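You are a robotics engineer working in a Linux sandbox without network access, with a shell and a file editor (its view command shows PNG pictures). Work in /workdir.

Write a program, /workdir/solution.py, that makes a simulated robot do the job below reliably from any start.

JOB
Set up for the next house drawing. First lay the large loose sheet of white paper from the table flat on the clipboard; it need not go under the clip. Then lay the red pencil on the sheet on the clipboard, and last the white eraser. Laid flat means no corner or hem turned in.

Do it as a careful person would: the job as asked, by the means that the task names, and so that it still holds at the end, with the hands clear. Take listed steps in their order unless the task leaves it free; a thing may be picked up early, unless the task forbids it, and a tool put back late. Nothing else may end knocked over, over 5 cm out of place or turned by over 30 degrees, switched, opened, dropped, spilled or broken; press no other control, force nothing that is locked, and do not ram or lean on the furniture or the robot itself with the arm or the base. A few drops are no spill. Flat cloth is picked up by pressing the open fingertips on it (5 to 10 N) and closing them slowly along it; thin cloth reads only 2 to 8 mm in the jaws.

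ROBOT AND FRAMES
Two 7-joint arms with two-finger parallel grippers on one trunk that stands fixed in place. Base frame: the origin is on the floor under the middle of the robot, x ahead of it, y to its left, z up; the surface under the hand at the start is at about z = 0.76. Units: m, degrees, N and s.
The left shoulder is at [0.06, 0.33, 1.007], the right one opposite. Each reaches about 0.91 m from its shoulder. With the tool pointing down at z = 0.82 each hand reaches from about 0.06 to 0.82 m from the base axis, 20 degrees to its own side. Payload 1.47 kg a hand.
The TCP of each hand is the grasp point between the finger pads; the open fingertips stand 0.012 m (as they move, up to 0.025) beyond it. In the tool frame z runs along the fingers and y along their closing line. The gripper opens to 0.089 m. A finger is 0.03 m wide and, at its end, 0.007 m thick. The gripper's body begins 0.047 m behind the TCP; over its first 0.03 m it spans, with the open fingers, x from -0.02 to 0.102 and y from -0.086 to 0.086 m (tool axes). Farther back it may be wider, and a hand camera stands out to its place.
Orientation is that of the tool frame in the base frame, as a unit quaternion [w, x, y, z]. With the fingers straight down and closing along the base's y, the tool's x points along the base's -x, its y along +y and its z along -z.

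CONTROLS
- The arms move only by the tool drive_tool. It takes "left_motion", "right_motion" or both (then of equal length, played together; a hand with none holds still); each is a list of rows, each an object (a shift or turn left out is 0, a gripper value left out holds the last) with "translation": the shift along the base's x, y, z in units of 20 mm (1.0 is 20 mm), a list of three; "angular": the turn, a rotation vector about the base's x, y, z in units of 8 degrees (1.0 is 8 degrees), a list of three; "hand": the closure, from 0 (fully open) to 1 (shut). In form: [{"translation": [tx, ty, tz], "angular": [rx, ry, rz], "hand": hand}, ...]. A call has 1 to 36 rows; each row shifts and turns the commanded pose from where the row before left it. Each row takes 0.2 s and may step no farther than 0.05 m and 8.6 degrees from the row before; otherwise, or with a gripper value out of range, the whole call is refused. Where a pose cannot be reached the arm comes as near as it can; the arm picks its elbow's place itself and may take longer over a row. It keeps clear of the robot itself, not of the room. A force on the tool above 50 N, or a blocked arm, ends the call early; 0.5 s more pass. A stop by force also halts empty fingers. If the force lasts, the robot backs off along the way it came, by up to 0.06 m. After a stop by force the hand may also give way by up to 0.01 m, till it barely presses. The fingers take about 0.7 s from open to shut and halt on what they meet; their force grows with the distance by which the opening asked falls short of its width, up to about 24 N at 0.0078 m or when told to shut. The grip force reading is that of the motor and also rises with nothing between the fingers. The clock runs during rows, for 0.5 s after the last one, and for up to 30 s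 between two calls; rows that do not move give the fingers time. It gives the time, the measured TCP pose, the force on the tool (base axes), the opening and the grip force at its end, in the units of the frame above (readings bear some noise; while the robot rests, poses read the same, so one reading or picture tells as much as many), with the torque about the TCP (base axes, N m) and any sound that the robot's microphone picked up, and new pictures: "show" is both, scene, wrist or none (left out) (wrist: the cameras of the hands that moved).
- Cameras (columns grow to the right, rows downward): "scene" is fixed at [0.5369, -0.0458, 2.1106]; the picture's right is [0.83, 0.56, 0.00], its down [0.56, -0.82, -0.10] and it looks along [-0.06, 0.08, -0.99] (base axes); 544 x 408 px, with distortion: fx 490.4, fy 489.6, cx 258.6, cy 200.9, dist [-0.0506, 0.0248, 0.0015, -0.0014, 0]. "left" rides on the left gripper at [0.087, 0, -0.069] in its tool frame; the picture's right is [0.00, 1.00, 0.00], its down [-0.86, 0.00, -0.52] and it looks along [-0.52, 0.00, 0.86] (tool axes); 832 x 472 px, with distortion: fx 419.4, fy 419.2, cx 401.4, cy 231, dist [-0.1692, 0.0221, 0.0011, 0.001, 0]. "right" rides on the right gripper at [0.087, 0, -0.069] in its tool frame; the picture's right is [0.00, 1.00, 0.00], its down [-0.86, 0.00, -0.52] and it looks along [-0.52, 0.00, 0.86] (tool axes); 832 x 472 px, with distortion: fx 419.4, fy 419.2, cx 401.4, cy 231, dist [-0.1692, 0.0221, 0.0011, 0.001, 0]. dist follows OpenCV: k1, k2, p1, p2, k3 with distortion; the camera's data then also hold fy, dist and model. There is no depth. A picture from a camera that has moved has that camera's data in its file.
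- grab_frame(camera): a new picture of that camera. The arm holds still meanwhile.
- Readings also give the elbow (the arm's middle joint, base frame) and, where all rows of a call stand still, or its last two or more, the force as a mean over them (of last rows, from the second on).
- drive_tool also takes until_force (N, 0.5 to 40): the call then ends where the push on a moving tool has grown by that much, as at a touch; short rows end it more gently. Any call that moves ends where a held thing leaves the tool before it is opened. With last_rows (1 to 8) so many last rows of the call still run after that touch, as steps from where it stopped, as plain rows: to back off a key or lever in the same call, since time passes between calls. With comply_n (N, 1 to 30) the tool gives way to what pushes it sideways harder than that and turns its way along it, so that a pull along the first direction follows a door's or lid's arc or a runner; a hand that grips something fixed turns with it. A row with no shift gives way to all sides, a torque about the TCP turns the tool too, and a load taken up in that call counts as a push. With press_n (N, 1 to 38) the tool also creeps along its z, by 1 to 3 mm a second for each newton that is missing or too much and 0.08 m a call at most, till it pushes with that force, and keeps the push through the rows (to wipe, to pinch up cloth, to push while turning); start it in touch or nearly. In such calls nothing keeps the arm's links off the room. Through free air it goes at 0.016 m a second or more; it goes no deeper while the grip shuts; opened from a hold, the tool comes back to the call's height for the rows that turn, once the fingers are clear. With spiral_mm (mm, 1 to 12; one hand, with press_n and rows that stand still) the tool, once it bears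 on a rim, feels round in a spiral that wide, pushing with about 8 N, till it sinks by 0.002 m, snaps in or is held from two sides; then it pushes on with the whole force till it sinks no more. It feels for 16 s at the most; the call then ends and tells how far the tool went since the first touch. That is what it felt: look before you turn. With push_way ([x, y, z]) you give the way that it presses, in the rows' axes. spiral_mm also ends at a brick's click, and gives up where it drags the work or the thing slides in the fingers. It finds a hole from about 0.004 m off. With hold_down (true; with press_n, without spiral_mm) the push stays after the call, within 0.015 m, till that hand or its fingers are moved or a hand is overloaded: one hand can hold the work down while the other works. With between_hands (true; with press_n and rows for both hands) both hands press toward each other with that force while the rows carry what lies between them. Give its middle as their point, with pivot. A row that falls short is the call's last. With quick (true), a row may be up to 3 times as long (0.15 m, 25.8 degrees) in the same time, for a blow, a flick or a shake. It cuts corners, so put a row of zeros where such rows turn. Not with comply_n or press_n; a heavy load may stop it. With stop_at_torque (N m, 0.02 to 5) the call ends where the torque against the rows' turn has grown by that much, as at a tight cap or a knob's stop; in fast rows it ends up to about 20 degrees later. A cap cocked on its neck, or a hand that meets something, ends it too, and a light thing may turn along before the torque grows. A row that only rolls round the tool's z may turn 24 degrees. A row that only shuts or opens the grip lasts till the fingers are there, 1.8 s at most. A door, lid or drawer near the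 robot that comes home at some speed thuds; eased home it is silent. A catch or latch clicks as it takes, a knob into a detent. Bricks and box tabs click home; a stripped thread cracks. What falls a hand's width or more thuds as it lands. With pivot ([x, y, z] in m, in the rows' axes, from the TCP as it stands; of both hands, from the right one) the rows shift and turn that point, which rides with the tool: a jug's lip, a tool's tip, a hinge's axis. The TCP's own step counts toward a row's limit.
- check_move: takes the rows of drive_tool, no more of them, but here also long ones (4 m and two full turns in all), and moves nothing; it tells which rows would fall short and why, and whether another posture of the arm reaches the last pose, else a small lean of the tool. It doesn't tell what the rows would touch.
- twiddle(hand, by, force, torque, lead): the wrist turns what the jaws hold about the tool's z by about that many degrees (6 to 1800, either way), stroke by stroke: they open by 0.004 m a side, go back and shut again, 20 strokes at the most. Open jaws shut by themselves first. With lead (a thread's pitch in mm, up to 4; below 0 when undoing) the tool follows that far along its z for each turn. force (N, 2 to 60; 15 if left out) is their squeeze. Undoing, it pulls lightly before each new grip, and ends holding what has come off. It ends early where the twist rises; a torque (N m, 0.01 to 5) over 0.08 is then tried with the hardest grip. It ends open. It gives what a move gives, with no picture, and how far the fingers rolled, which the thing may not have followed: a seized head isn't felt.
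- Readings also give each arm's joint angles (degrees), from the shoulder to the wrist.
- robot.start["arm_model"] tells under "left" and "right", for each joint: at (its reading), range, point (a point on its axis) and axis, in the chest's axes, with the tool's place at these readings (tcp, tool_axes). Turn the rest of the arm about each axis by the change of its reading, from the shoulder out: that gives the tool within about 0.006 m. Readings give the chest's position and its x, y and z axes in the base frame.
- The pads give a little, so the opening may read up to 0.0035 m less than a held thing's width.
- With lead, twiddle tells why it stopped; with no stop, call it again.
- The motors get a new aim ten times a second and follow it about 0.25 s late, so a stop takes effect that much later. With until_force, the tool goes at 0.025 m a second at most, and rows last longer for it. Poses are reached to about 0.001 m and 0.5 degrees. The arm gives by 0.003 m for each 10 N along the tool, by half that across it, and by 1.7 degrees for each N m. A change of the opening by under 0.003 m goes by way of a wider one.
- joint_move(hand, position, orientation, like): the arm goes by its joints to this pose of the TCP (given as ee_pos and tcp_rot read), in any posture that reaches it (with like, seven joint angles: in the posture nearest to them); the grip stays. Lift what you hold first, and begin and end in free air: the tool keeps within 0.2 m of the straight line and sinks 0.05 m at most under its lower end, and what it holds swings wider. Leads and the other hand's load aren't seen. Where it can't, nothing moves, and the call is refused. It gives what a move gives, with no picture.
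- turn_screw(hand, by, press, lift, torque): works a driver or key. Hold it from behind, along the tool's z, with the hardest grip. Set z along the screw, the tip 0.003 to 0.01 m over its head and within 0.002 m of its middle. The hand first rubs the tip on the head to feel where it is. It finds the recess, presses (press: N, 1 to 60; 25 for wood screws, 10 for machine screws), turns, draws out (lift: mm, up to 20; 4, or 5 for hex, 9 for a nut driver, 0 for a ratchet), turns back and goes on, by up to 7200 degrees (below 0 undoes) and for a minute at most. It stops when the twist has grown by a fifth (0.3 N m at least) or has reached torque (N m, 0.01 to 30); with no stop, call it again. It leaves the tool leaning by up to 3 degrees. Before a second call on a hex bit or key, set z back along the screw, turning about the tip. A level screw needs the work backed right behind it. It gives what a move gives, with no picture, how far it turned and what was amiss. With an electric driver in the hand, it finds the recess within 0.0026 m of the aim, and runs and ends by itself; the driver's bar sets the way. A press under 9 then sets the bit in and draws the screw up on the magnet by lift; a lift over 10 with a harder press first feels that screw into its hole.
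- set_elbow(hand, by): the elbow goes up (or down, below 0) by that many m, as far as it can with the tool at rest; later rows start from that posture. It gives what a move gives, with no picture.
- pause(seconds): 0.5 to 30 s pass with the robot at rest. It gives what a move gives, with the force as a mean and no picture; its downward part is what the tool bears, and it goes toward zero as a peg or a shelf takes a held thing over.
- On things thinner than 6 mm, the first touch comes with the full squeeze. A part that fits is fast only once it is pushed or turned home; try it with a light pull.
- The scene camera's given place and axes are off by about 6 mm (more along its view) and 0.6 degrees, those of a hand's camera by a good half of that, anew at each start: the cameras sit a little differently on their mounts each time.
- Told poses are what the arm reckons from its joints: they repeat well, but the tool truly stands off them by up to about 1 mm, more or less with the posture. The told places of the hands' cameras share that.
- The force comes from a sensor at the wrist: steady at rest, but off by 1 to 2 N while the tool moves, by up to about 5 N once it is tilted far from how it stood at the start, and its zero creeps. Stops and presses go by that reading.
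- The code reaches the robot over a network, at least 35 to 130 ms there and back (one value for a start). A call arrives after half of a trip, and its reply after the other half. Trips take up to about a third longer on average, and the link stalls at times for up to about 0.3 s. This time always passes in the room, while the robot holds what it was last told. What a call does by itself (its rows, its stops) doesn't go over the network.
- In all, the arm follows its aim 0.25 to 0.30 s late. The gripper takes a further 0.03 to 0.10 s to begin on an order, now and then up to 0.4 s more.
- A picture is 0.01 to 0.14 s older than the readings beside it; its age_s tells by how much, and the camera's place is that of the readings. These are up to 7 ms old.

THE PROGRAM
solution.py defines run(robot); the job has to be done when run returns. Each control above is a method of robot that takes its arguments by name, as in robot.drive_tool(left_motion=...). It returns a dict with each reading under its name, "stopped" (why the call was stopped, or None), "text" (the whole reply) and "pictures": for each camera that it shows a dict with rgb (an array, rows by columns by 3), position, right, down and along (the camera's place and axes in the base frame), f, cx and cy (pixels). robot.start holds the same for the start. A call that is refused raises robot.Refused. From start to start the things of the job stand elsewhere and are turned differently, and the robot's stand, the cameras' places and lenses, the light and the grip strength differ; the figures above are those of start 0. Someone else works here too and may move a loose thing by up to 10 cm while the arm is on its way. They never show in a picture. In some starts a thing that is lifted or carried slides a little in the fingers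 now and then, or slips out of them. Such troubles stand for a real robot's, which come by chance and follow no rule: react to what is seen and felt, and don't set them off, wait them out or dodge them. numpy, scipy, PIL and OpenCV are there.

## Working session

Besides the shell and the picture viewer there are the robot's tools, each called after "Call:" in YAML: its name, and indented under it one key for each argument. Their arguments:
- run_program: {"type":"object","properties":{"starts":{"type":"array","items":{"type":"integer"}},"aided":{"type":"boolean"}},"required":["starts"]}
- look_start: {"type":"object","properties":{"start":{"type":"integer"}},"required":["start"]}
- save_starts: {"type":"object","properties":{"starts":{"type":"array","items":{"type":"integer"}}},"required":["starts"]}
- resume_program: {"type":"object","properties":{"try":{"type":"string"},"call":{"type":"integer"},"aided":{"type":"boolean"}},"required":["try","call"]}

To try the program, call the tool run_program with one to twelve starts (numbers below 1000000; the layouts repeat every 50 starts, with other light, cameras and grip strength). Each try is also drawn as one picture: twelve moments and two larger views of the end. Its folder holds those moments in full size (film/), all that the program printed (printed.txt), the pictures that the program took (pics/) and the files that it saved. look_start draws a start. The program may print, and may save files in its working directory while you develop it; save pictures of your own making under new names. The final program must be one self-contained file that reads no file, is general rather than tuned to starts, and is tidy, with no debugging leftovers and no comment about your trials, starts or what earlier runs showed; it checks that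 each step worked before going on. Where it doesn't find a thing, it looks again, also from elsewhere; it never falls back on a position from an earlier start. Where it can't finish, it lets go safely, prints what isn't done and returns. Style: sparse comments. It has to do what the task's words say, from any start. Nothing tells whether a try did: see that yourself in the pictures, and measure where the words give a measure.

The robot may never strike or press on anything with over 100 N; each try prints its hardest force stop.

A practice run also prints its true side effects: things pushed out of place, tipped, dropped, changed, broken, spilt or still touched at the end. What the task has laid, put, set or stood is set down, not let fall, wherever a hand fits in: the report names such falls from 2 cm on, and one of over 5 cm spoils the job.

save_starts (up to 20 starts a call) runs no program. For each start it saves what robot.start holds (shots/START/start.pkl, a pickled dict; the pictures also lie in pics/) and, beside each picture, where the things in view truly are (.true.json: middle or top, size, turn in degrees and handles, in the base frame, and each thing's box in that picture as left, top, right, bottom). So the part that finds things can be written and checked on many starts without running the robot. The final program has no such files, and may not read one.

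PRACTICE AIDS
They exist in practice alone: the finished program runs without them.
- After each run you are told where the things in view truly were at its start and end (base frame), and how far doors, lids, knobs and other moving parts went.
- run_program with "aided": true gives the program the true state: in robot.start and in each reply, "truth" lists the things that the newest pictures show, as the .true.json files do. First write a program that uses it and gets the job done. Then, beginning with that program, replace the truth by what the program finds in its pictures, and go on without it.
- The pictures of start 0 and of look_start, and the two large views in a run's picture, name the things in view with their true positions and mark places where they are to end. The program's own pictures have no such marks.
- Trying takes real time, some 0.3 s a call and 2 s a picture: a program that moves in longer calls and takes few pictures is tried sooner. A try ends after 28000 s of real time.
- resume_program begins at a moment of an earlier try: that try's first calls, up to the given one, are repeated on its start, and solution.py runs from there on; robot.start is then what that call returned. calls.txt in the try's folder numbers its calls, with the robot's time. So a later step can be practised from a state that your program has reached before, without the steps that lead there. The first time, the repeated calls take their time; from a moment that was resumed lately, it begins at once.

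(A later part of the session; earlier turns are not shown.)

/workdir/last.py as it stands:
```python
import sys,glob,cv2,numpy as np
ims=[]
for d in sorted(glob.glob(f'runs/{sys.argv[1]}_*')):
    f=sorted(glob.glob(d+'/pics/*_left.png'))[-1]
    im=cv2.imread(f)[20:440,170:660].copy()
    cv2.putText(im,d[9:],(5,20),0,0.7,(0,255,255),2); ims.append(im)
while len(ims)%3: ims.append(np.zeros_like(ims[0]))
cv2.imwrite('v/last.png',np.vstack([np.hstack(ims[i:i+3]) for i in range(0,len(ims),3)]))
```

Call:
run_program:
  starts: [303,310,317,324,329,337,341,346,347,364,369,383]

```text
start 303: the program ran to its end; ended at 211 s after 112 calls; force stops 0; side effects: none; picture: runs/055_start303/film.png
truly, at the start (base frame, m): scrap paper sheet middle [0.53, -0.39, 0.76], its own corners [[0.423, -0.537, 0.76], [0.633, -0.54, 0.76], [0.637, -0.243, 0.76], [0.427, -0.24, 0.76]], 100% lying open; clipboard top [0.517, -0.088, 0.763], turned -90.0 degrees; two B pencil middle [0.384, 0.34, 0.764], turned -23.0 degrees; eraser middle [0.318, 0.264, 0.766], turned -60.0 degrees; wire clip middle [0.522, 0.05, 0.765], turned to -0.8 degrees (shut -1.0, open 75.0); pencil pot middle [0.648, 0.157, 0.81], turned -90.0 degrees; clipboard middle [0.521, -0.065, 0.764], turned -90.0 degrees; lamp head middle [0.65, 0.464, 1.061], turned to 0.0 degrees (shut -25.0, open 20.0); lamp switch middle [0.618, 0.457, 0.793], turned to 10.0 degrees (shut -10.0, open 10.0); drawing lamp middle [0.65, 0.485, 0.922], turned -90.0 degrees
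truly, at the end (base frame, m): scrap paper sheet middle [0.517, -0.081, 0.764], its own corners [[0.408, -0.226, 0.763], [0.618, -0.233, 0.763], [0.627, 0.064, 0.769], [0.417, 0.071, 0.77]], 100% lying open; clipboard top [0.517, -0.088, 0.763], turned -90.0 degrees; two B pencil middle [0.547, -0.083, 0.767], turned -92.0 degrees; eraser middle [0.488, -0.077, 0.769], turned -93.0 degrees; clipboard middle [0.521, -0.065, 0.764], turned -90.0 degrees; pencil pot middle [0.648, 0.157, 0.81], turned -90.0 degrees; hard pencil middle [0.541, -0.65, 0.764], turned -8.0 degrees; soft pencil middle [0.536, -0.685, 0.764], turned 3.0 degrees
truly, parts that move: wire clip turns from -1 (shut) to 75 (open) degrees: -0.8 at the start, -0.8 to -0.8 on the way, -0.8 at the end; lamp head turns from -25 (shut) to 20 (open) degrees: 0 at the start, 0 to 0 on the way, 0 at the end; lamp switch turns from -10 (shut) to 10 (open) degrees: 10 at the start, 10 to 10 on the way, 10 at the end; ink pad lid turns from 0 (shut) to 172 (open) degrees: 172 at the start, 172 to 172 on the way, 172 at the end; shavings drawer slides from 0 (shut) to 50 (open) mm: 0 at the start, 0 to 0 on the way, 0 at the end

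start 310: the program ran to its end; ended at 219 s after 123 calls; force stops 0; side effects: none; picture: runs/055_start310/film.png
truly, at the start (base frame, m): scrap paper sheet middle [0.43, -0.24, 0.76], its own corners [[0.323, -0.387, 0.76], [0.533, -0.39, 0.76], [0.537, -0.093, 0.76], [0.327, -0.09, 0.76]], 100% lying open; clipboard top [0.432, 0.087, 0.763], turned -174.0 degrees; two B pencil middle [0.211, 0.223, 0.764], turned 80.0 degrees; eraser middle [0.395, 0.306, 0.766], turned 22.0 degrees; clipboard middle [0.456, 0.086, 0.764], turned -174.0 degrees; wire clip middle [0.57, 0.097, 0.765], turned to -0.8 degrees (shut -1.0, open 75.0); lamp head middle [0.55, 0.614, 1.061], turned to 0.0 degrees (shut -25.0, open 20.0); pencil pot middle [0.603, 0.307, 0.81], turned -90.0 degrees; long ruler middle [0.734, 0.01, 0.761], turned 88.0 degrees
truly, at the end (base frame, m): scrap paper sheet middle [0.437, 0.082, 0.764], its own corners [[0.281, 0.175, 0.763], [0.296, -0.034, 0.763], [0.593, -0.012, 0.768], [0.577, 0.197, 0.77]], 100% lying open; clipboard top [0.432, 0.087, 0.763], turned -174.0 degrees; two B pencil middle [0.47, 0.085, 0.767], turned 94.0 degrees; eraser middle [0.41, 0.08, 0.769], turned 95.0 degrees; clipboard middle [0.456, 0.086, 0.764], turned -174.0 degrees; hard pencil middle [0.496, -0.5, 0.764], turned -8.0 degrees; soft pencil middle [0.491, -0.535, 0.764], turned 3.0 degrees; pencil pot middle [0.603, 0.307, 0.81], turned -90.0 degrees; colour pencil middle [0.696, -0.4, 0.764], turned -2.0 degrees; colour pencil middle [0.686, -0.435, 0.764], turned 1.0 degrees
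truly, parts that move: wire clip turns from -1 (shut) to 75 (open) degrees: -0.8 at the start, -0.8 to -0.8 on the way, -0.8 at the end; lamp head turns from -25 (shut) to 20 (open) degrees: 0 at the start, 0 to 0 on the way, 0 at the end; shavings drawer slides from 0 (shut) to 50 (open) mm: 0 at the start, 0 to 0 on the way, 0 at the end; lamp switch turns from -10 (shut) to 10 (open) degrees: 10 at the start, 10 to 10 on the way, 10 at the end

start 317: the program ran to its end; ended at 220 s after 114 calls; force stops 0; side effects: none; picture: runs/055_start317/film.png
truly, at the start (base frame, m): scrap paper sheet middle [0.43, -0.24, 0.76], its own corners [[0.323, -0.387, 0.76], [0.533, -0.39, 0.76], [0.537, -0.093, 0.76], [0.327, -0.09, 0.76]], 100% lying open; clipboard top [0.536, 0.088, 0.763], turned -178.0 degrees; two B pencil middle [0.266, 0.346, 0.764], turned 130.0 degrees; eraser middle [0.316, 0.203, 0.766], turned 102.0 degrees; pencil pot middle [0.657, 0.351, 0.81], turned -90.0 degrees; lamp switch middle [0.518, 0.607, 0.793], turned to 10.0 degrees (shut -10.0, open 10.0); clipboard middle [0.559, 0.085, 0.764], turned -178.0 degrees; drawing lamp middle [0.55, 0.635, 0.922], turned -90.0 degrees; wire clip middle [0.674, 0.088, 0.765], turned to -0.8 degrees (shut -1.0, open 75.0)
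truly, at the end (base frame, m): scrap paper sheet middle [0.528, 0.084, 0.764], its own corners [[0.377, 0.186, 0.763], [0.382, -0.024, 0.763], [0.679, -0.017, 0.767], [0.674, 0.193, 0.768]], 100% lying open; clipboard top [0.536, 0.088, 0.763], turned -178.0 degrees; two B pencil middle [0.557, 0.086, 0.767], turned 91.0 degrees; eraser middle [0.499, 0.087, 0.769], turned 92.0 degrees; hard pencil middle [0.55, -0.456, 0.764], turned -8.0 degrees; clipboard middle [0.559, 0.085, 0.764], turned -178.0 degrees; soft pencil middle [0.545, -0.491, 0.764], turned 3.0 degrees; wire clip middle [0.674, 0.088, 0.765], turned to -0.8 degrees (shut -1.0, open 75.0)
truly, parts that move: lamp switch turns from -10 (shut) to 10 (open) degrees: 10 at the start, 10 to 10 on the way, 10 at the end; wire clip turns from -1 (shut) to 75 (open) degrees: -0.8 at the start, -0.8 to -0.8 on the way, -0.8 at the end; shavings drawer slides from 0 (shut) to 50 (open) mm: 0 at the start, 0 to 0 on the way, 0 at the end; lamp head turns from -25 (shut) to 20 (open) degrees: 0 at the start, 0 to 0 on the way, 0 at the end; ink pad lid turns from 0 (shut) to 172 (open) degrees: 172 at the start, 172 to 172 on the way, 172 at the end

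start 324: the program ran to its end; ended at 240 s after 130 calls; force stops 0; side effects: none; picture: runs/055_start324/film.png
truly, at the start (base frame, m): scrap paper sheet middle [0.426, -0.336, 0.76], its own corners [[0.315, -0.48, 0.76], [0.525, -0.489, 0.76], [0.538, -0.192, 0.76], [0.328, -0.184, 0.76]], 100% lying open; clipboard top [0.417, -0.072, 0.763], turned -167.0 degrees; two B pencil middle [0.206, 0.375, 0.764], turned 100.0 degrees; eraser middle [0.289, 0.227, 0.766], turned -59.0 degrees; wire clip middle [0.553, -0.046, 0.765], turned to -0.8 degrees (shut -1.0, open 75.0); clipboard middle [0.441, -0.07, 0.764], turned -167.0 degrees; long ruler middle [0.685, -0.09, 0.761], turned 88.0 degrees; colour pencil middle [0.647, -0.5, 0.764], turned -2.0 degrees; art brush middle [0.747, -0.12, 0.765], turned -87.0 degrees; pencil pot middle [0.554, 0.207, 0.81], turned -90.0 degrees; tumbler middle [0.832, -0.3, 0.806], turned -90.0 degrees; colour pencil middle [0.637, -0.535, 0.764], turned 1.0 degrees; paint box middle [0.788, -0.46, 0.766], turned -90.0 degrees; hard pencil middle [0.447, -0.6, 0.764], turned -8.0 degrees; lamp head middle [0.55, 0.514, 1.061], turned to 0.0 degrees (shut -25.0, open 20.0); sponge middle [0.847, -0.08, 0.776]
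truly, at the end (base frame, m): scrap paper sheet middle [0.42, -0.078, 0.764], its own corners [[0.253, -0.007, 0.763], [0.297, -0.212, 0.763], [0.587, -0.149, 0.766], [0.542, 0.056, 0.767]], 100% lying open; clipboard top [0.417, -0.072, 0.763], turned -167.0 degrees; two B pencil middle [0.425, -0.11, 0.767], turned 12.0 degrees; eraser middle [0.415, -0.052, 0.769], turned -168.0 degrees; hard pencil middle [0.447, -0.6, 0.764], turned -8.0 degrees; clipboard middle [0.441, -0.07, 0.764], turned -167.0 degrees; soft pencil middle [0.442, -0.635, 0.764], turned 3.0 degrees; colour pencil middle [0.647, -0.5, 0.764], turned -2.0 degrees; colour pencil middle [0.637, -0.535, 0.764], turned 1.0 degrees; pencil pot middle [0.554, 0.207, 0.81], turned -90.0 degrees
truly, parts that move: wire clip turns from -1 (shut) to 75 (open) degrees: -0.8 at the start, -0.8 to -0.8 on the way, -0.8 at the end; lamp head turns from -25 (shut) to 20 (open) degrees: 0 at the start, 0 to 0 on the way, 0 at the end; lamp switch turns from -10 (shut) to 10 (open) degrees: 10 at the start, 10 to 10 on the way, 10 at the end; ink pad lid turns from 0 (shut) to 172 (open) degrees: 172 at the start, 172 to 172 on the way, 172 at the end; shavings drawer slides from 0 (shut) to 50 (open) mm: 0 at the start, 0 to 0 on the way, 0 at the end; paint box lid turns from 0 (shut) to 172 (open) degrees: 172 at the start, 172 to 172 on the way, 172 at the end

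start 329: the program ran to its end; ended at 177 s after 100 calls; force stops 0; side effects: none; picture: runs/055_start329/film.png
truly, at the start (base frame, m): scrap paper sheet middle [0.43, -0.34, 0.76], its own corners [[0.323, -0.487, 0.76], [0.533, -0.49, 0.76], [0.537, -0.193, 0.76], [0.327, -0.19, 0.76]], 100% lying open; clipboard top [0.392, 0.044, 0.763], turned 88.0 degrees; two B pencil middle [0.206, 0.168, 0.764], turned -86.0 degrees; eraser middle [0.212, 0.019, 0.766], turned 179.0 degrees; wire clip middle [0.383, -0.094, 0.765], turned to -0.8 degrees (shut -1.0, open 75.0); clipboard middle [0.388, 0.021, 0.764], turned 88.0 degrees; pencil pot middle [0.573, 0.207, 0.81], turned -90.0 degrees; long ruler middle [0.704, -0.09, 0.761], turned 88.0 degrees; art brush middle [0.766, -0.12, 0.765], turned -87.0 degrees
truly, at the end (base frame, m): scrap paper sheet middle [0.394, 0.041, 0.764], its own corners [[0.284, -0.103, 0.769], [0.493, -0.111, 0.769], [0.505, 0.186, 0.763], [0.295, 0.194, 0.763]], 100% lying open; clipboard top [0.392, 0.044, 0.763], turned 88.0 degrees; two B pencil middle [0.424, 0.044, 0.767], turned -92.0 degrees; eraser middle [0.363, 0.044, 0.769], turned -92.0 degrees; clipboard middle [0.388, 0.021, 0.764], turned 88.0 degrees; wire clip middle [0.383, -0.094, 0.765], turned to -0.8 degrees (shut -1.0, open 75.0); pencil pot middle [0.573, 0.207, 0.81], turned -90.0 degrees; hard pencil middle [0.466, -0.6, 0.764], turned -8.0 degrees; soft pencil middle [0.461, -0.635, 0.764], turned 3.0 degrees; colour pencil middle [0.666, -0.5, 0.764], turned -2.0 degrees
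truly, parts that move: wire clip turns from -1 (shut) to 75 (open) degrees: -0.8 at the start, -0.8 to -0.8 on the way, -0.8 at the end; lamp head turns from -25 (shut) to 20 (open) degrees: 0 at the start, 0 to 0 on the way, 0 at the end; lamp switch turns from -10 (shut) to 10 (open) degrees: 10 at the start, 10 to 10 on the way, 10 at the end; instrument drawer slides from 0 (shut) to 320 (open) mm: 0 at the start, 0 to 0 on the way, 0 at the end; pencil drawer slides from 0 (shut) to 320 (open) mm: 0 at the start, 0 to 0 on the way, 0 at the end

start 337: the program ran to its end; ended at 232 s after 132 calls; force stops 0; side effects: none; picture: runs/055_start337/film.png
truly, at the start (base frame, m): scrap paper sheet middle [0.43, -0.24, 0.76], its own corners [[0.323, -0.387, 0.76], [0.533, -0.39, 0.76], [0.537, -0.093, 0.76], [0.327, -0.09, 0.76]], 100% lying open; clipboard top [0.484, 0.062, 0.763], turned -90.0 degrees; two B pencil middle [0.287, 0.44, 0.764], turned 50.0 degrees; eraser middle [0.34, 0.014, 0.766], turned -60.0 degrees; pencil pot middle [0.615, 0.307, 0.81], turned -90.0 degrees; wire clip middle [0.489, 0.2, 0.765], turned to -0.8 degrees (shut -1.0, open 75.0); clipboard middle [0.488, 0.085, 0.764], turned -90.0 degrees; lamp head middle [0.55, 0.614, 1.061], turned to 0.0 degrees (shut -25.0, open 20.0); broad set square middle [0.781, 0.369, 0.761], turned -82.0 degrees; long ruler middle [0.746, 0.01, 0.761], turned 88.0 degrees; lamp switch middle [0.518, 0.607, 0.793], turned to 10.0 degrees (shut -10.0, open 10.0); ink pad middle [0.85, 0.19, 0.767], turned -90.0 degrees; drawing lamp middle [0.55, 0.635, 0.922], turned -90.0 degrees; art brush middle [0.808, -0.02, 0.765], turned -87.0 degrees
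truly, at the end (base frame, m): scrap paper sheet middle [0.486, 0.067, 0.764], its own corners [[0.377, -0.078, 0.763], [0.586, -0.085, 0.763], [0.596, 0.212, 0.769], [0.386, 0.219, 0.771]], 100% lying open; clipboard top [0.484, 0.062, 0.763], turned -90.0 degrees; two B pencil middle [0.515, 0.067, 0.767], turned 88.0 degrees; eraser middle [0.457, 0.067, 0.769], turned -92.0 degrees; clipboard middle [0.488, 0.085, 0.764], turned -90.0 degrees; hard pencil middle [0.508, -0.5, 0.764], turned -8.0 degrees; soft pencil middle [0.503, -0.535, 0.764], turned 3.0 degrees; pencil pot middle [0.615, 0.307, 0.81], turned -90.0 degrees; colour pencil middle [0.708, -0.4, 0.764], turned -2.0 degrees; colour pencil middle [0.698, -0.435, 0.764], turned 1.0 degrees
truly, parts that move: wire clip turns from -1 (shut) to 75 (open) degrees: -0.8 at the start, -0.8 to -0.8 on the way, -0.8 at the end; lamp head turns from -25 (shut) to 20 (open) degrees: 0 at the start, 0 to 0 on the way, 0 at the end; lamp switch turns from -10 (shut) to 10 (open) degrees: 10 at the start, 10 to 10 on the way, 10 at the end; ink pad lid turns from 0 (shut) to 172 (open) degrees: 172 at the start, 172 to 172 on the way, 172 at the end; shavings drawer slides from 0 (shut) to 50 (open) mm: 0 at the start, 0 to 0 on the way, 0 at the end

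start 341: the program ran to its end; ended at 261 s after 153 calls; force stops 0; side effects: none; picture: runs/055_start341/film.png
truly, at the start (base frame, m): scrap paper sheet middle [0.63, -0.39, 0.76], its own corners [[0.523, -0.537, 0.76], [0.733, -0.54, 0.76], [0.737, -0.243, 0.76], [0.527, -0.24, 0.76]], 100% lying open; clipboard top [0.495, -0.015, 0.763], turned -179.0 degrees; two B pencil middle [0.63, 0.316, 0.764], turned 39.0 degrees; eraser middle [0.415, 0.283, 0.766], turned -142.0 degrees; clipboard middle [0.518, -0.018, 0.764], turned -179.0 degrees; wire clip middle [0.633, -0.018, 0.765], turned to -0.8 degrees (shut -1.0, open 75.0); pencil drawer middle [0.597, 0.257, 0.659], slid to 0.0 (shut 0.0, open 0.32); pencil pot middle [0.772, 0.157, 0.81], turned -90.0 degrees
truly, at the end (base frame, m): scrap paper sheet middle [0.496, -0.017, 0.764], its own corners [[0.348, 0.087, 0.763], [0.348, -0.123, 0.763], [0.645, -0.122, 0.768], [0.644, 0.088, 0.769]], 100% lying open; clipboard top [0.495, -0.015, 0.763], turned -179.0 degrees; two B pencil middle [0.539, -0.02, 0.767], turned 90.0 degrees; eraser middle [0.477, -0.024, 0.769], turned -90.0 degrees; clipboard middle [0.518, -0.018, 0.764], turned -179.0 degrees
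truly, parts that move: wire clip turns from -1 (shut) to 75 (open) degrees: -0.8 at the start, -0.8 to -0.8 on the way, -0.8 at the end; pencil drawer slides from 0 (shut) to 320 (open) mm: 0 at the start, 0 to 0 on the way, 0 at the end; lamp switch turns from -10 (shut) to 10 (open) degrees: 10 at the start, 10 to 10 on the way, 10 at the end; lamp head turns from -25 (shut) to 20 (open) degrees: 0 at the start, 0 to 0 on the way, 0 at the end; tin lid turns from 0 (shut) to 110 (open) degrees: -0 at the start, -0 to -0 on the way, -0 at the end

start 346: the program ran to its end; ended at 190 s after 112 calls; force stops 0; side effects: none; picture: runs/055_start346/film.png
truly, at the start (base frame, m): scrap paper sheet middle [0.423, -0.34, 0.76], its own corners [[0.31, -0.482, 0.76], [0.52, -0.494, 0.76], [0.536, -0.197, 0.76], [0.327, -0.185, 0.76]], 100% lying open; clipboard top [0.387, -0.073, 0.763], turned 174.0 degrees; two B pencil middle [0.403, 0.251, 0.764], turned 159.0 degrees; eraser middle [0.352, 0.112, 0.766], turned 45.0 degrees; clipboard middle [0.41, -0.079, 0.764], turned 174.0 degrees; wire clip middle [0.524, -0.092, 0.765], turned to -0.8 degrees (shut -1.0, open 75.0); pencil pot middle [0.559, 0.207, 0.81], turned -90.0 degrees; long ruler middle [0.69, -0.09, 0.761], turned 88.0 degrees; lamp head middle [0.55, 0.514, 1.061], turned to 0.0 degrees (shut -25.0, open 20.0); art brush middle [0.752, -0.12, 0.765], turned -87.0 degrees
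truly, at the end (base frame, m): scrap paper sheet middle [0.382, -0.077, 0.764], its own corners [[0.248, 0.046, 0.763], [0.222, -0.163, 0.763], [0.516, -0.2, 0.768], [0.543, 0.008, 0.77]], 100% lying open; clipboard top [0.387, -0.073, 0.763], turned 174.0 degrees; two B pencil middle [0.408, -0.076, 0.767], turned -97.0 degrees; eraser middle [0.35, -0.073, 0.769], turned 82.0 degrees; hard pencil middle [0.452, -0.6, 0.764], turned -8.0 degrees; clipboard middle [0.41, -0.079, 0.764], turned 174.0 degrees; soft pencil middle [0.447, -0.635, 0.764], turned 3.0 degrees; wire clip middle [0.524, -0.092, 0.765], turned to -0.8 degrees (shut -1.0, open 75.0); colour pencil middle [0.652, -0.5, 0.764], turned -2.0 degrees; colour pencil middle [0.642, -0.535, 0.764], turned 1.0 degrees; pencil pot middle [0.559, 0.207, 0.81], turned -90.0 degrees
truly, parts that move: wire clip turns from -1 (shut) to 75 (open) degrees: -0.8 at the start, -0.8 to -0.8 on the way, -0.8 at the end; lamp head turns from -25 (shut) to 20 (open) degrees: 0 at the start, 0 to 0 on the way, 0 at the end; lamp switch turns from -10 (shut) to 10 (open) degrees: 10 at the start, 10 to 10 on the way, 10 at the end; shavings drawer slides from 0 (shut) to 50 (open) mm: 0 at the start, 0 to 0 on the way, 0 at the end

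start 347: the program ran to its end; ended at 254 s after 148 calls; force stops 0; side effects: none; picture: runs/055_start347/film.png
truly, at the start (base frame, m): scrap paper sheet middle [0.475, -0.239, 0.76], its own corners [[0.364, -0.383, 0.76], [0.574, -0.392, 0.76], [0.586, -0.095, 0.76], [0.377, -0.086, 0.76]], 100% lying open; clipboard top [0.491, 0.074, 0.763], turned -142.0 degrees; two B pencil middle [0.518, 0.344, 0.764], turned -1.0 degrees; eraser middle [0.275, 0.458, 0.766], turned -178.0 degrees; lamp head middle [0.6, 0.614, 1.061], turned to 0.0 degrees (shut -25.0, open 20.0); clipboard middle [0.512, 0.086, 0.764], turned -142.0 degrees; wire clip middle [0.603, 0.156, 0.765], turned to -0.8 degrees (shut -1.0, open 75.0); lamp switch middle [0.568, 0.607, 0.793], turned to 10.0 degrees (shut -10.0, open 10.0); pencil pot middle [0.707, 0.356, 0.81], turned -90.0 degrees; drawing lamp middle [0.6, 0.635, 0.922], turned -90.0 degrees
truly, at the end (base frame, m): scrap paper sheet middle [0.496, 0.073, 0.764], its own corners [[0.315, 0.064, 0.763], [0.444, -0.101, 0.763], [0.678, 0.082, 0.765], [0.549, 0.247, 0.77]], 100% lying open; clipboard top [0.491, 0.074, 0.763], turned -142.0 degrees; two B pencil middle [0.519, 0.055, 0.767], turned 39.0 degrees; eraser middle [0.479, 0.103, 0.769], turned -142.0 degrees; clipboard middle [0.512, 0.086, 0.764], turned -142.0 degrees; hard pencil middle [0.599, -0.461, 0.764], turned 0.0 degrees; soft pencil middle [0.595, -0.486, 0.764], turned 3.0 degrees
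truly, parts that move: lamp head turns from -25 (shut) to 20 (open) degrees: 0 at the start, 0 to 0 on the way, 0 at the end; wire clip turns from -1 (shut) to 75 (open) degrees: -0.8 at the start, -0.8 to -0.8 on the way, -0.8 at the end; lamp switch turns from -10 (shut) to 10 (open) degrees: 10 at the start, 10 to 10 on the way, 10 at the end; shavings drawer slides from 0 (shut) to 50 (open) mm: 0 at the start, 0 to 0 on the way, 0 at the end; pencil drawer slides from 0 (shut) to 320 (open) mm: 0 at the start, 0 to 0 on the way, 0 at the end

start 364: the program ran to its end; ended at 203 s after 112 calls; force stops 0; side effects: none; picture: runs/055_start364/film.png
truly, at the start (base frame, m): scrap paper sheet middle [0.43, -0.29, 0.76], its own corners [[0.323, -0.437, 0.76], [0.533, -0.44, 0.76], [0.537, -0.143, 0.76], [0.327, -0.14, 0.76]], 100% lying open; clipboard top [0.382, 0.039, 0.763], turned 179.0 degrees; two B pencil middle [0.487, 0.254, 0.764], turned -111.0 degrees; eraser middle [0.399, 0.277, 0.766], turned 2.0 degrees; pencil pot middle [0.598, 0.257, 0.81], turned -90.0 degrees; clipboard middle [0.405, 0.035, 0.764], turned 179.0 degrees; wire clip middle [0.52, 0.032, 0.765], turned to -0.8 degrees (shut -1.0, open 75.0); lamp switch middle [0.518, 0.557, 0.793], turned to 10.0 degrees (shut -10.0, open 10.0); drawing lamp middle [0.55, 0.585, 0.922], turned -90.0 degrees; broad set square middle [0.764, 0.319, 0.761], turned -82.0 degrees
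truly, at the end (base frame, m): scrap paper sheet middle [0.385, 0.039, 0.764], its own corners [[0.532, -0.069, 0.769], [0.535, 0.141, 0.769], [0.239, 0.146, 0.763], [0.235, -0.064, 0.763]], 100% lying open; clipboard top [0.382, 0.039, 0.763], turned 179.0 degrees; two B pencil middle [0.413, 0.043, 0.767], turned -91.0 degrees; eraser middle [0.352, 0.047, 0.769], turned 89.0 degrees; clipboard middle [0.405, 0.035, 0.764], turned 179.0 degrees; hard pencil middle [0.491, -0.55, 0.764], turned -8.0 degrees; soft pencil middle [0.486, -0.585, 0.764], turned 3.0 degrees; pencil pot middle [0.598, 0.257, 0.81], turned -90.0 degrees; colour pencil middle [0.691, -0.45, 0.764], turned -2.0 degrees; colour pencil middle [0.681, -0.485, 0.764], turned 1.0 degrees
truly, parts that move: wire clip turns from -1 (shut) to 75 (open) degrees: -0.8 at the start, -0.8 to -0.8 on the way, -0.8 at the end; lamp switch turns from -10 (shut) to 10 (open) degrees: 10 at the start, 10 to 10 on the way, 10 at the end; lamp head turns from -25 (shut) to 20 (open) degrees: 0 at the start, 0 to 0 on the way, 0 at the end

start 369: the program ran to its end; ended at 190 s after 104 calls; force stops 0; side effects: none; picture: runs/055_start369/film.png
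truly, at the start (base frame, m): scrap paper sheet middle [0.43, -0.29, 0.76], its own corners [[0.323, -0.437, 0.76], [0.533, -0.44, 0.76], [0.537, -0.143, 0.76], [0.327, -0.14, 0.76]], 100% lying open; clipboard top [0.505, -0.011, 0.763], turned 0.0 degrees; two B pencil middle [0.366, 0.355, 0.764], turned -135.0 degrees; eraser middle [0.427, 0.246, 0.766], turned -132.0 degrees; clipboard middle [0.482, -0.007, 0.764], turned 0.0 degrees; wire clip middle [0.367, -0.007, 0.765], turned to -0.8 degrees (shut -1.0, open 75.0); pencil pot middle [0.599, 0.257, 0.81], turned -90.0 degrees; lamp head middle [0.55, 0.564, 1.061], turned to 0.0 degrees (shut -25.0, open 20.0); long ruler middle [0.73, -0.04, 0.761], turned 88.0 degrees; art brush middle [0.792, -0.07, 0.765], turned -87.0 degrees
truly, at the end (base frame, m): scrap paper sheet middle [0.501, -0.005, 0.764], its own corners [[0.351, 0.097, 0.769], [0.354, -0.112, 0.769], [0.65, -0.108, 0.763], [0.647, 0.102, 0.763]], 100% lying open; clipboard top [0.505, -0.011, 0.763], turned 0.0 degrees; two B pencil middle [0.529, -0.004, 0.767], turned -89.0 degrees; eraser middle [0.469, -0.002, 0.769], turned -89.0 degrees; clipboard middle [0.482, -0.007, 0.764], turned 0.0 degrees; hard pencil middle [0.492, -0.55, 0.764], turned -8.0 degrees; soft pencil middle [0.487, -0.585, 0.764], turned 3.0 degrees; pencil pot middle [0.599, 0.257, 0.81], turned -90.0 degrees; colour pencil middle [0.692, -0.45, 0.764], turned -2.0 degrees; colour pencil middle [0.682, -0.485, 0.764], turned 1.0 degrees; long ruler middle [0.73, -0.04, 0.761], turned 88.0 degrees
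truly, parts that move: wire clip turns from -1 (shut) to 75 (open) degrees: -0.8 at the start, -0.8 to -0.8 on the way, -0.8 at the end; lamp head turns from -25 (shut) to 20 (open) degrees: 0 at the start, 0 to 0 on the way, 0 at the end; shavings drawer slides from 0 (shut) to 50 (open) mm: 0 at the start, 0 to 0 on the way, 0 at the end; lamp switch turns from -10 (shut) to 10 (open) degrees: 10 at the start, 10 to 10 on the way, 10 at the end; ink pad lid turns from 0 (shut) to 172 (open) degrees: 172 at the start, 172 to 172 on the way, 172 at the end

start 383: the program ran to its end; ended at 198 s after 108 calls; force stops 0; side effects: none; picture: runs/055_start383/film.png
truly, at the start (base frame, m): scrap paper sheet middle [0.43, -0.24, 0.76], its own corners [[0.323, -0.387, 0.76], [0.533, -0.39, 0.76], [0.537, -0.093, 0.76], [0.327, -0.09, 0.76]], 100% lying open; clipboard top [0.463, 0.062, 0.763], turned -11.0 degrees; two B pencil middle [0.348, 0.328, 0.764], turned -35.0 degrees; eraser middle [0.208, -0.008, 0.766], turned -65.0 degrees; pencil pot middle [0.553, 0.307, 0.81], turned -90.0 degrees; clipboard middle [0.441, 0.07, 0.764], turned -11.0 degrees; wire clip middle [0.329, 0.094, 0.765], turned to -0.8 degrees (shut -1.0, open 75.0); long ruler middle [0.684, 0.01, 0.761], turned 88.0 degrees; broad set square middle [0.719, 0.369, 0.761], turned -82.0 degrees; ink pad middle [0.788, 0.19, 0.767], turned -90.0 degrees; lamp head middle [0.55, 0.614, 1.061], turned to 0.0 degrees (shut -25.0, open 20.0)
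truly, at the end (base frame, m): scrap paper sheet middle [0.464, 0.068, 0.764], its own corners [[0.337, 0.198, 0.768], [0.299, -0.009, 0.769], [0.591, -0.063, 0.763], [0.629, 0.144, 0.763]], 100% lying open; clipboard top [0.463, 0.062, 0.763], turned -11.0 degrees; two B pencil middle [0.491, 0.069, 0.767], turned -100.0 degrees; eraser middle [0.436, 0.075, 0.769], turned -100.0 degrees; clipboard middle [0.441, 0.07, 0.764], turned -11.0 degrees; hard pencil middle [0.446, -0.5, 0.764], turned -8.0 degrees; wire clip middle [0.329, 0.094, 0.765], turned to -0.8 degrees (shut -1.0, open 75.0); soft pencil middle [0.441, -0.535, 0.764], turned 3.0 degrees; pencil pot middle [0.553, 0.307, 0.81], turned -90.0 degrees; colour pencil middle [0.646, -0.4, 0.764], turned -2.0 degrees; colour pencil middle [0.636, -0.435, 0.764], turned 1.0 degrees; long ruler middle [0.684, 0.01, 0.761], turned 88.0 degrees
truly, parts that move: wire clip turns from -1 (shut) to 75 (open) degrees: -0.8 at the start, -0.8 to -0.8 on the way, -0.8 at the end; lamp head turns from -25 (shut) to 20 (open) degrees: 0 at the start, 0 to 0 on the way, 0 at the end; shavings drawer slides from 0 (shut) to 50 (open) mm: 0 at the start, 0 to 0 on the way, 0 at the end; paint box lid turns from 0 (shut) to 172 (open) degrees: 172 at the start, 172 to 172 on the way, 172 at the end; lamp switch turns from -10 (shut) to 10 (open) degrees: 10 at the start, 10 to 10 on the way, 10 at the end
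```

```bash
cd /workdir && python3 last.py 055; for d in runs/055_*; do echo $d calls=$(wc -l < $d/calls.txt) check_moves=$(grep -c check_move $d/calls.txt) printed=$(wc -c < $d/printed.txt); done; cmp solution.py v/final_4.py && echo final-in-place
```

```text
runs/055_start303 calls=112 check_moves=2 printed=0
runs/055_start310 calls=123 check_moves=5 printed=0
runs/055_start317 calls=114 check_moves=2 printed=0
runs/055_start324 calls=130 check_moves=3 printed=0
runs/055_start329 calls=100 check_moves=2 printed=0
runs/055_start337 calls=132 check_moves=3 printed=0
runs/055_start341 calls=153 check_moves=4 printed=0
runs/055_start346 calls=112 check_moves=2 printed=0
runs/055_start347 calls=148 check_moves=3 printed=0
runs/055_start364 calls=112 check_moves=2 printed=0
runs/055_start369 calls=104 check_moves=2 printed=0
runs/055_start383 calls=108 check_moves=2 printed=0
final-in-place
```

View /workdir/v/last.png

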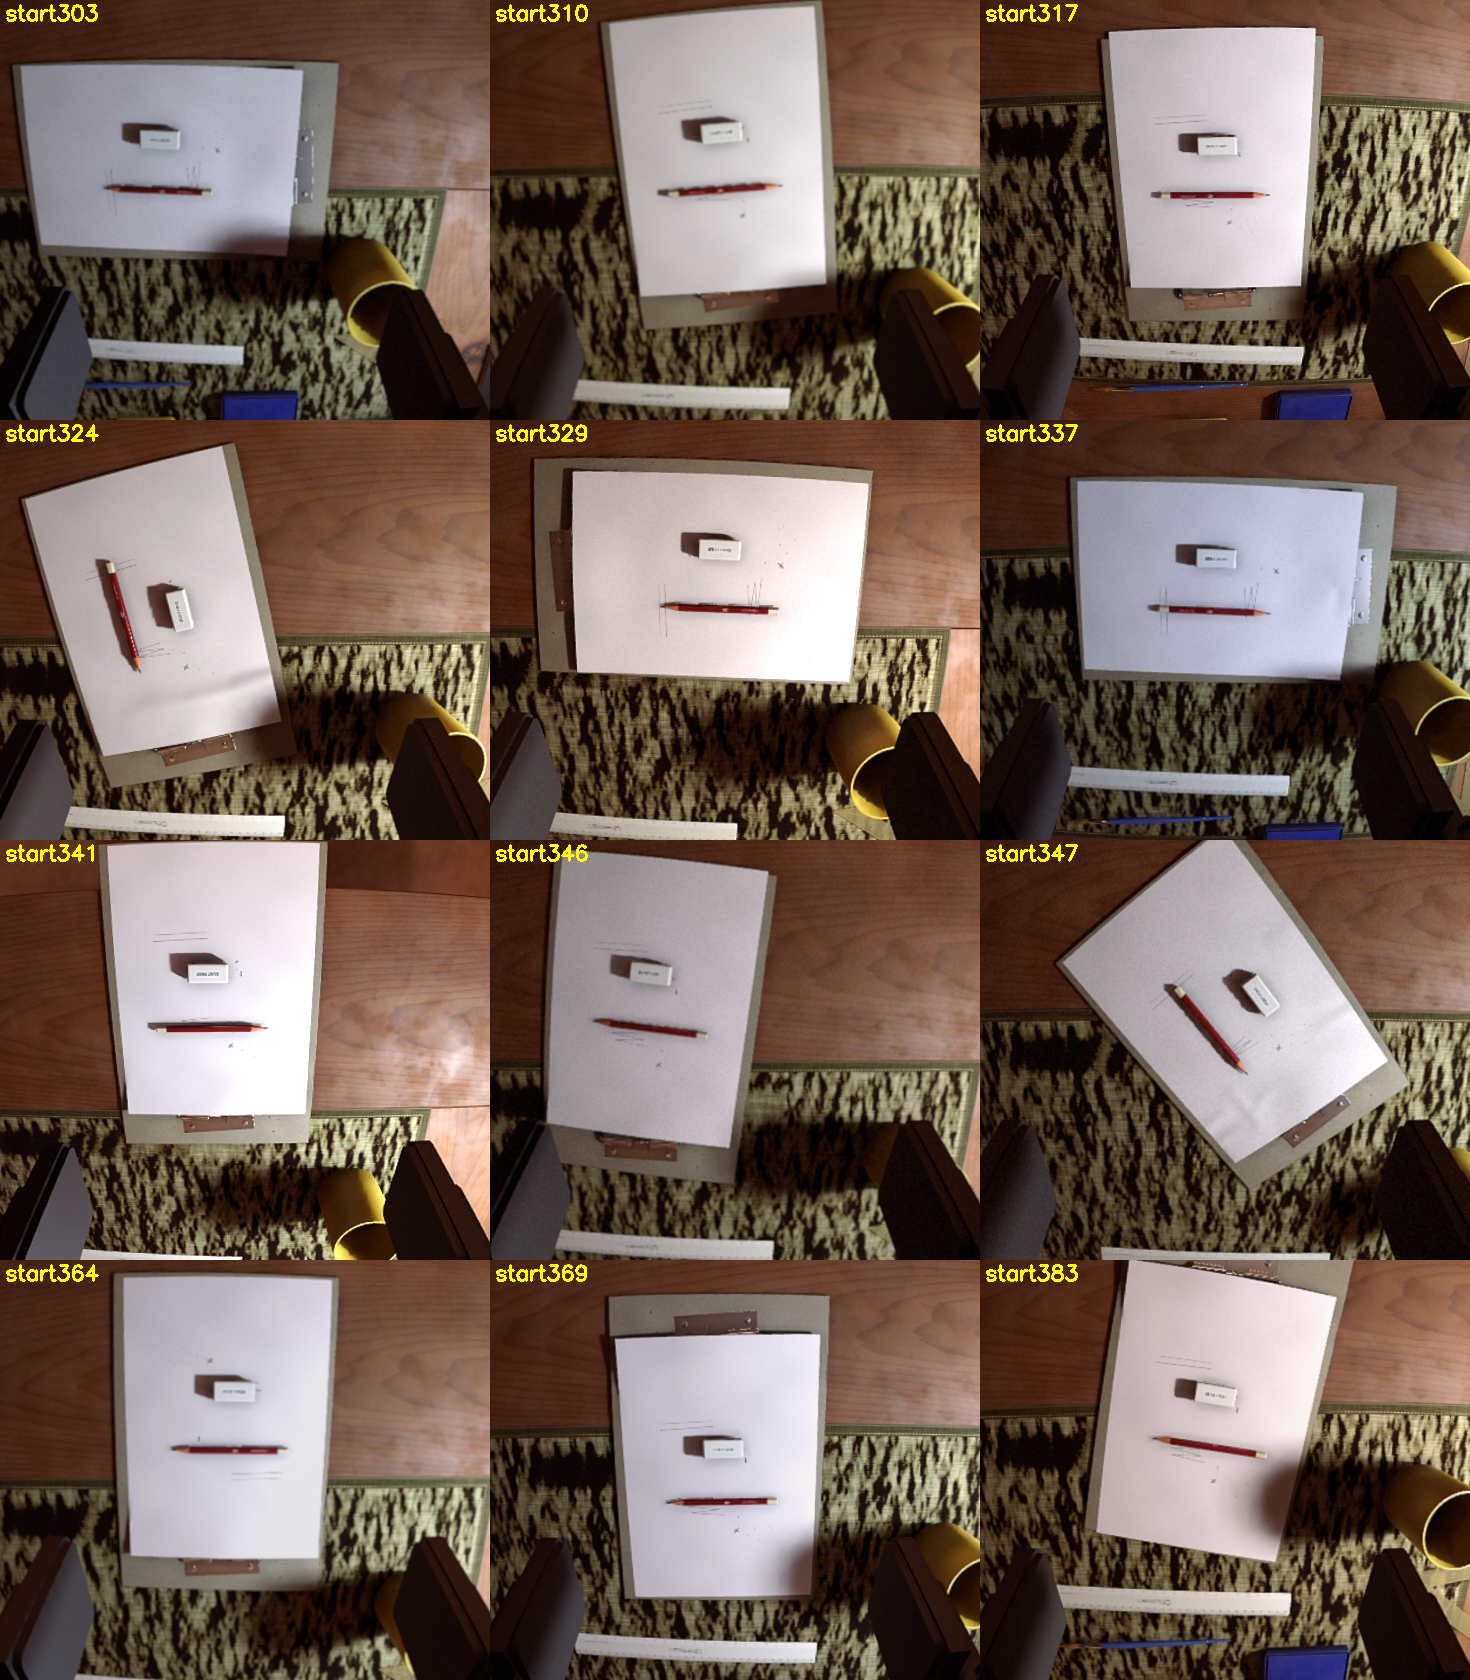

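```bash
cd /workdir && python3 - <<'E'
from PIL import Image, ImageDraw
import glob,os
W,H=555,315
items=[]
for s in (324,347,337):
    fs=sorted(glob.glob(f'runs/055_start{s}/pics/*_right.png'))[:3]
    items+=[(s,f) for f in fs]
im=Image.new('RGB',(W*3,H*3))
for i,(s,f) in enumerate(items):
    a=Image.open(f).convert('RGB').resize((W,H)); ImageDraw.Draw(a).text((4,4),f'{s} '+os.path.basename(f),fill=(255,255,0))
    im.paste(a,((i%3)*W,(i//3)*H))
im.save('v/start_wr.png')
for s in (303,310,317,324,329,337,341,346,347,364,369,383):
    L=[l.split()[-1] for l in open(f'runs/055_start{s}/calls.txt')]
    print(s,''.join({'drive_tool':'.','grab_frame':'P','check_move':'C','joint_move':'J'}[x] for x in L))
E
```

```text
303 .P.P.P.P.P.P.P.............P..P.P.......PP.P.................PP.PC.P..............J.PPPP.PC.P.............PPPP.P
310 .P.P.P.P.P.P.P.......P...P.P.J.....PP.P................PP.PCC.P.......PCC.P..............J.PP.P.P.PC.P.............P.PP.P.P
317 .P.P..J.P.P.P.P.P.......P...P.P......PP.P................PP.PC.P.............PPPP.PC.P.............PPP........PPPP
324 .P.P.P.P.P.P..J.P.............P..P.PJ......PP.P.................J.PP.PC.P..............PPPP.PC.P..........P.PC.P.............PPPPP
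329 .P.P.P.P.P.P.P.J.......PP.P.................PP.PC.P..............J.P.PP.P.PC.P..............P.PP.P.P
337 .P.P.P.P.P.P.P.............P...P.P.J.......PP.P.................PP..J.PC.P..........PPC.P.............PPPP.PC.P.............P.PP.P.P
341 .P.P.P.P.P.P.P........P..P.P.....PP.P.P.P................PP........PP.PC.P............P.PP.PC..P.............PPPP.PC.P..........P.PC.P.............PPPP.P
346 .P.P.P.P.P.P.P.............P..P.PJ......PP.P.................PP.PC.P.............PP.PP.PC.P.............P.PP.P.P
347 .P.P..J.P.P.P.P.P.............P...P.P.......PP.P.................J.PP........PP.PC.P............P.PP.PC.P.............P.PP.P.PC.P.............PPPP.P
364 .P.P.P.P.P.P.P.......P...P.P.J......PP.P.................PP.PC..P..............J.P.PPP.PC.P.............P.PP.P.P
369 .P.P.P.P.P.P.P.......P...P.P.J......PP.P................PP.PC.P.............P.PPP.PC.P.............PPPPP
383 .P.P.P.P.P.P.P......P..P.P.J......PP.P.................PP.PC.P..............J.P.PP.P.PC.P.............PPPP.P
```

View /workdir/v/start_wr.png

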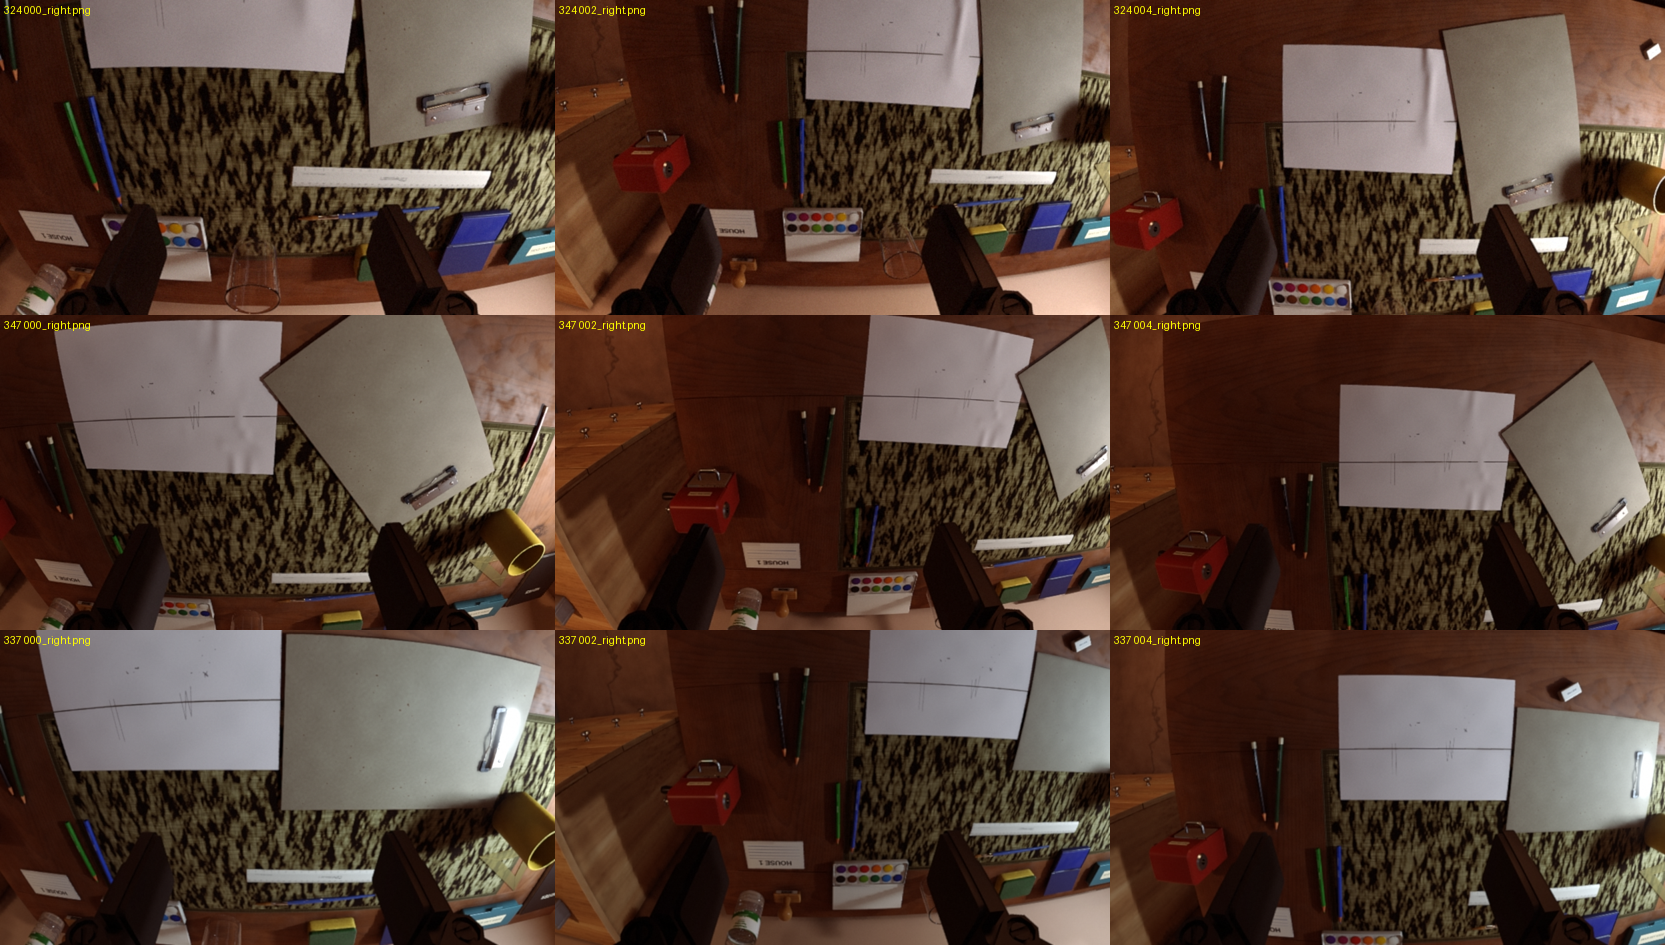

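```bash
cd /workdir && python3 - <<'E'
from PIL import Image, ImageDraw
import glob,os,re
W,H=555,315
rows=[]
for s,k in ((310,0),(324,1),(337,0),(341,0),(341,2),(347,0)):
    L=[l.split()[-1] for l in open(f'runs/055_start{s}/calls.txt')]
    t=''.join({'drive_tool':'.','grab_frame':'P','check_move':'C','joint_move':'J'}[x] for x in L)
    fs=sorted(glob.glob(f'runs/055_start{s}/pics/*.png'))[3:]
    assert len(fs)==t.count('P'),(len(fs),t.count('P'))
    m=list(re.finditer(r'C+\.+P',t))[k]
    i=t[:m.end()].count('P')-1
    rows.append([(s,fs[j]) for j in (i-1,i,i+1)])
im=Image.new('RGB',(W*3,H*len(rows)))
for r,row in enumerate(rows):
    for c,(s,f) in enumerate(row):
        a=Image.open(f).convert('RGB').resize((W,H)); ImageDraw.Draw(a).text((4,4),f'{s} '+os.path.basename(f),fill=(255,255,0))
        im.paste(a,(c*W,r*H))
im.save('v/retries.png')
E
```

```text
(no output)
```

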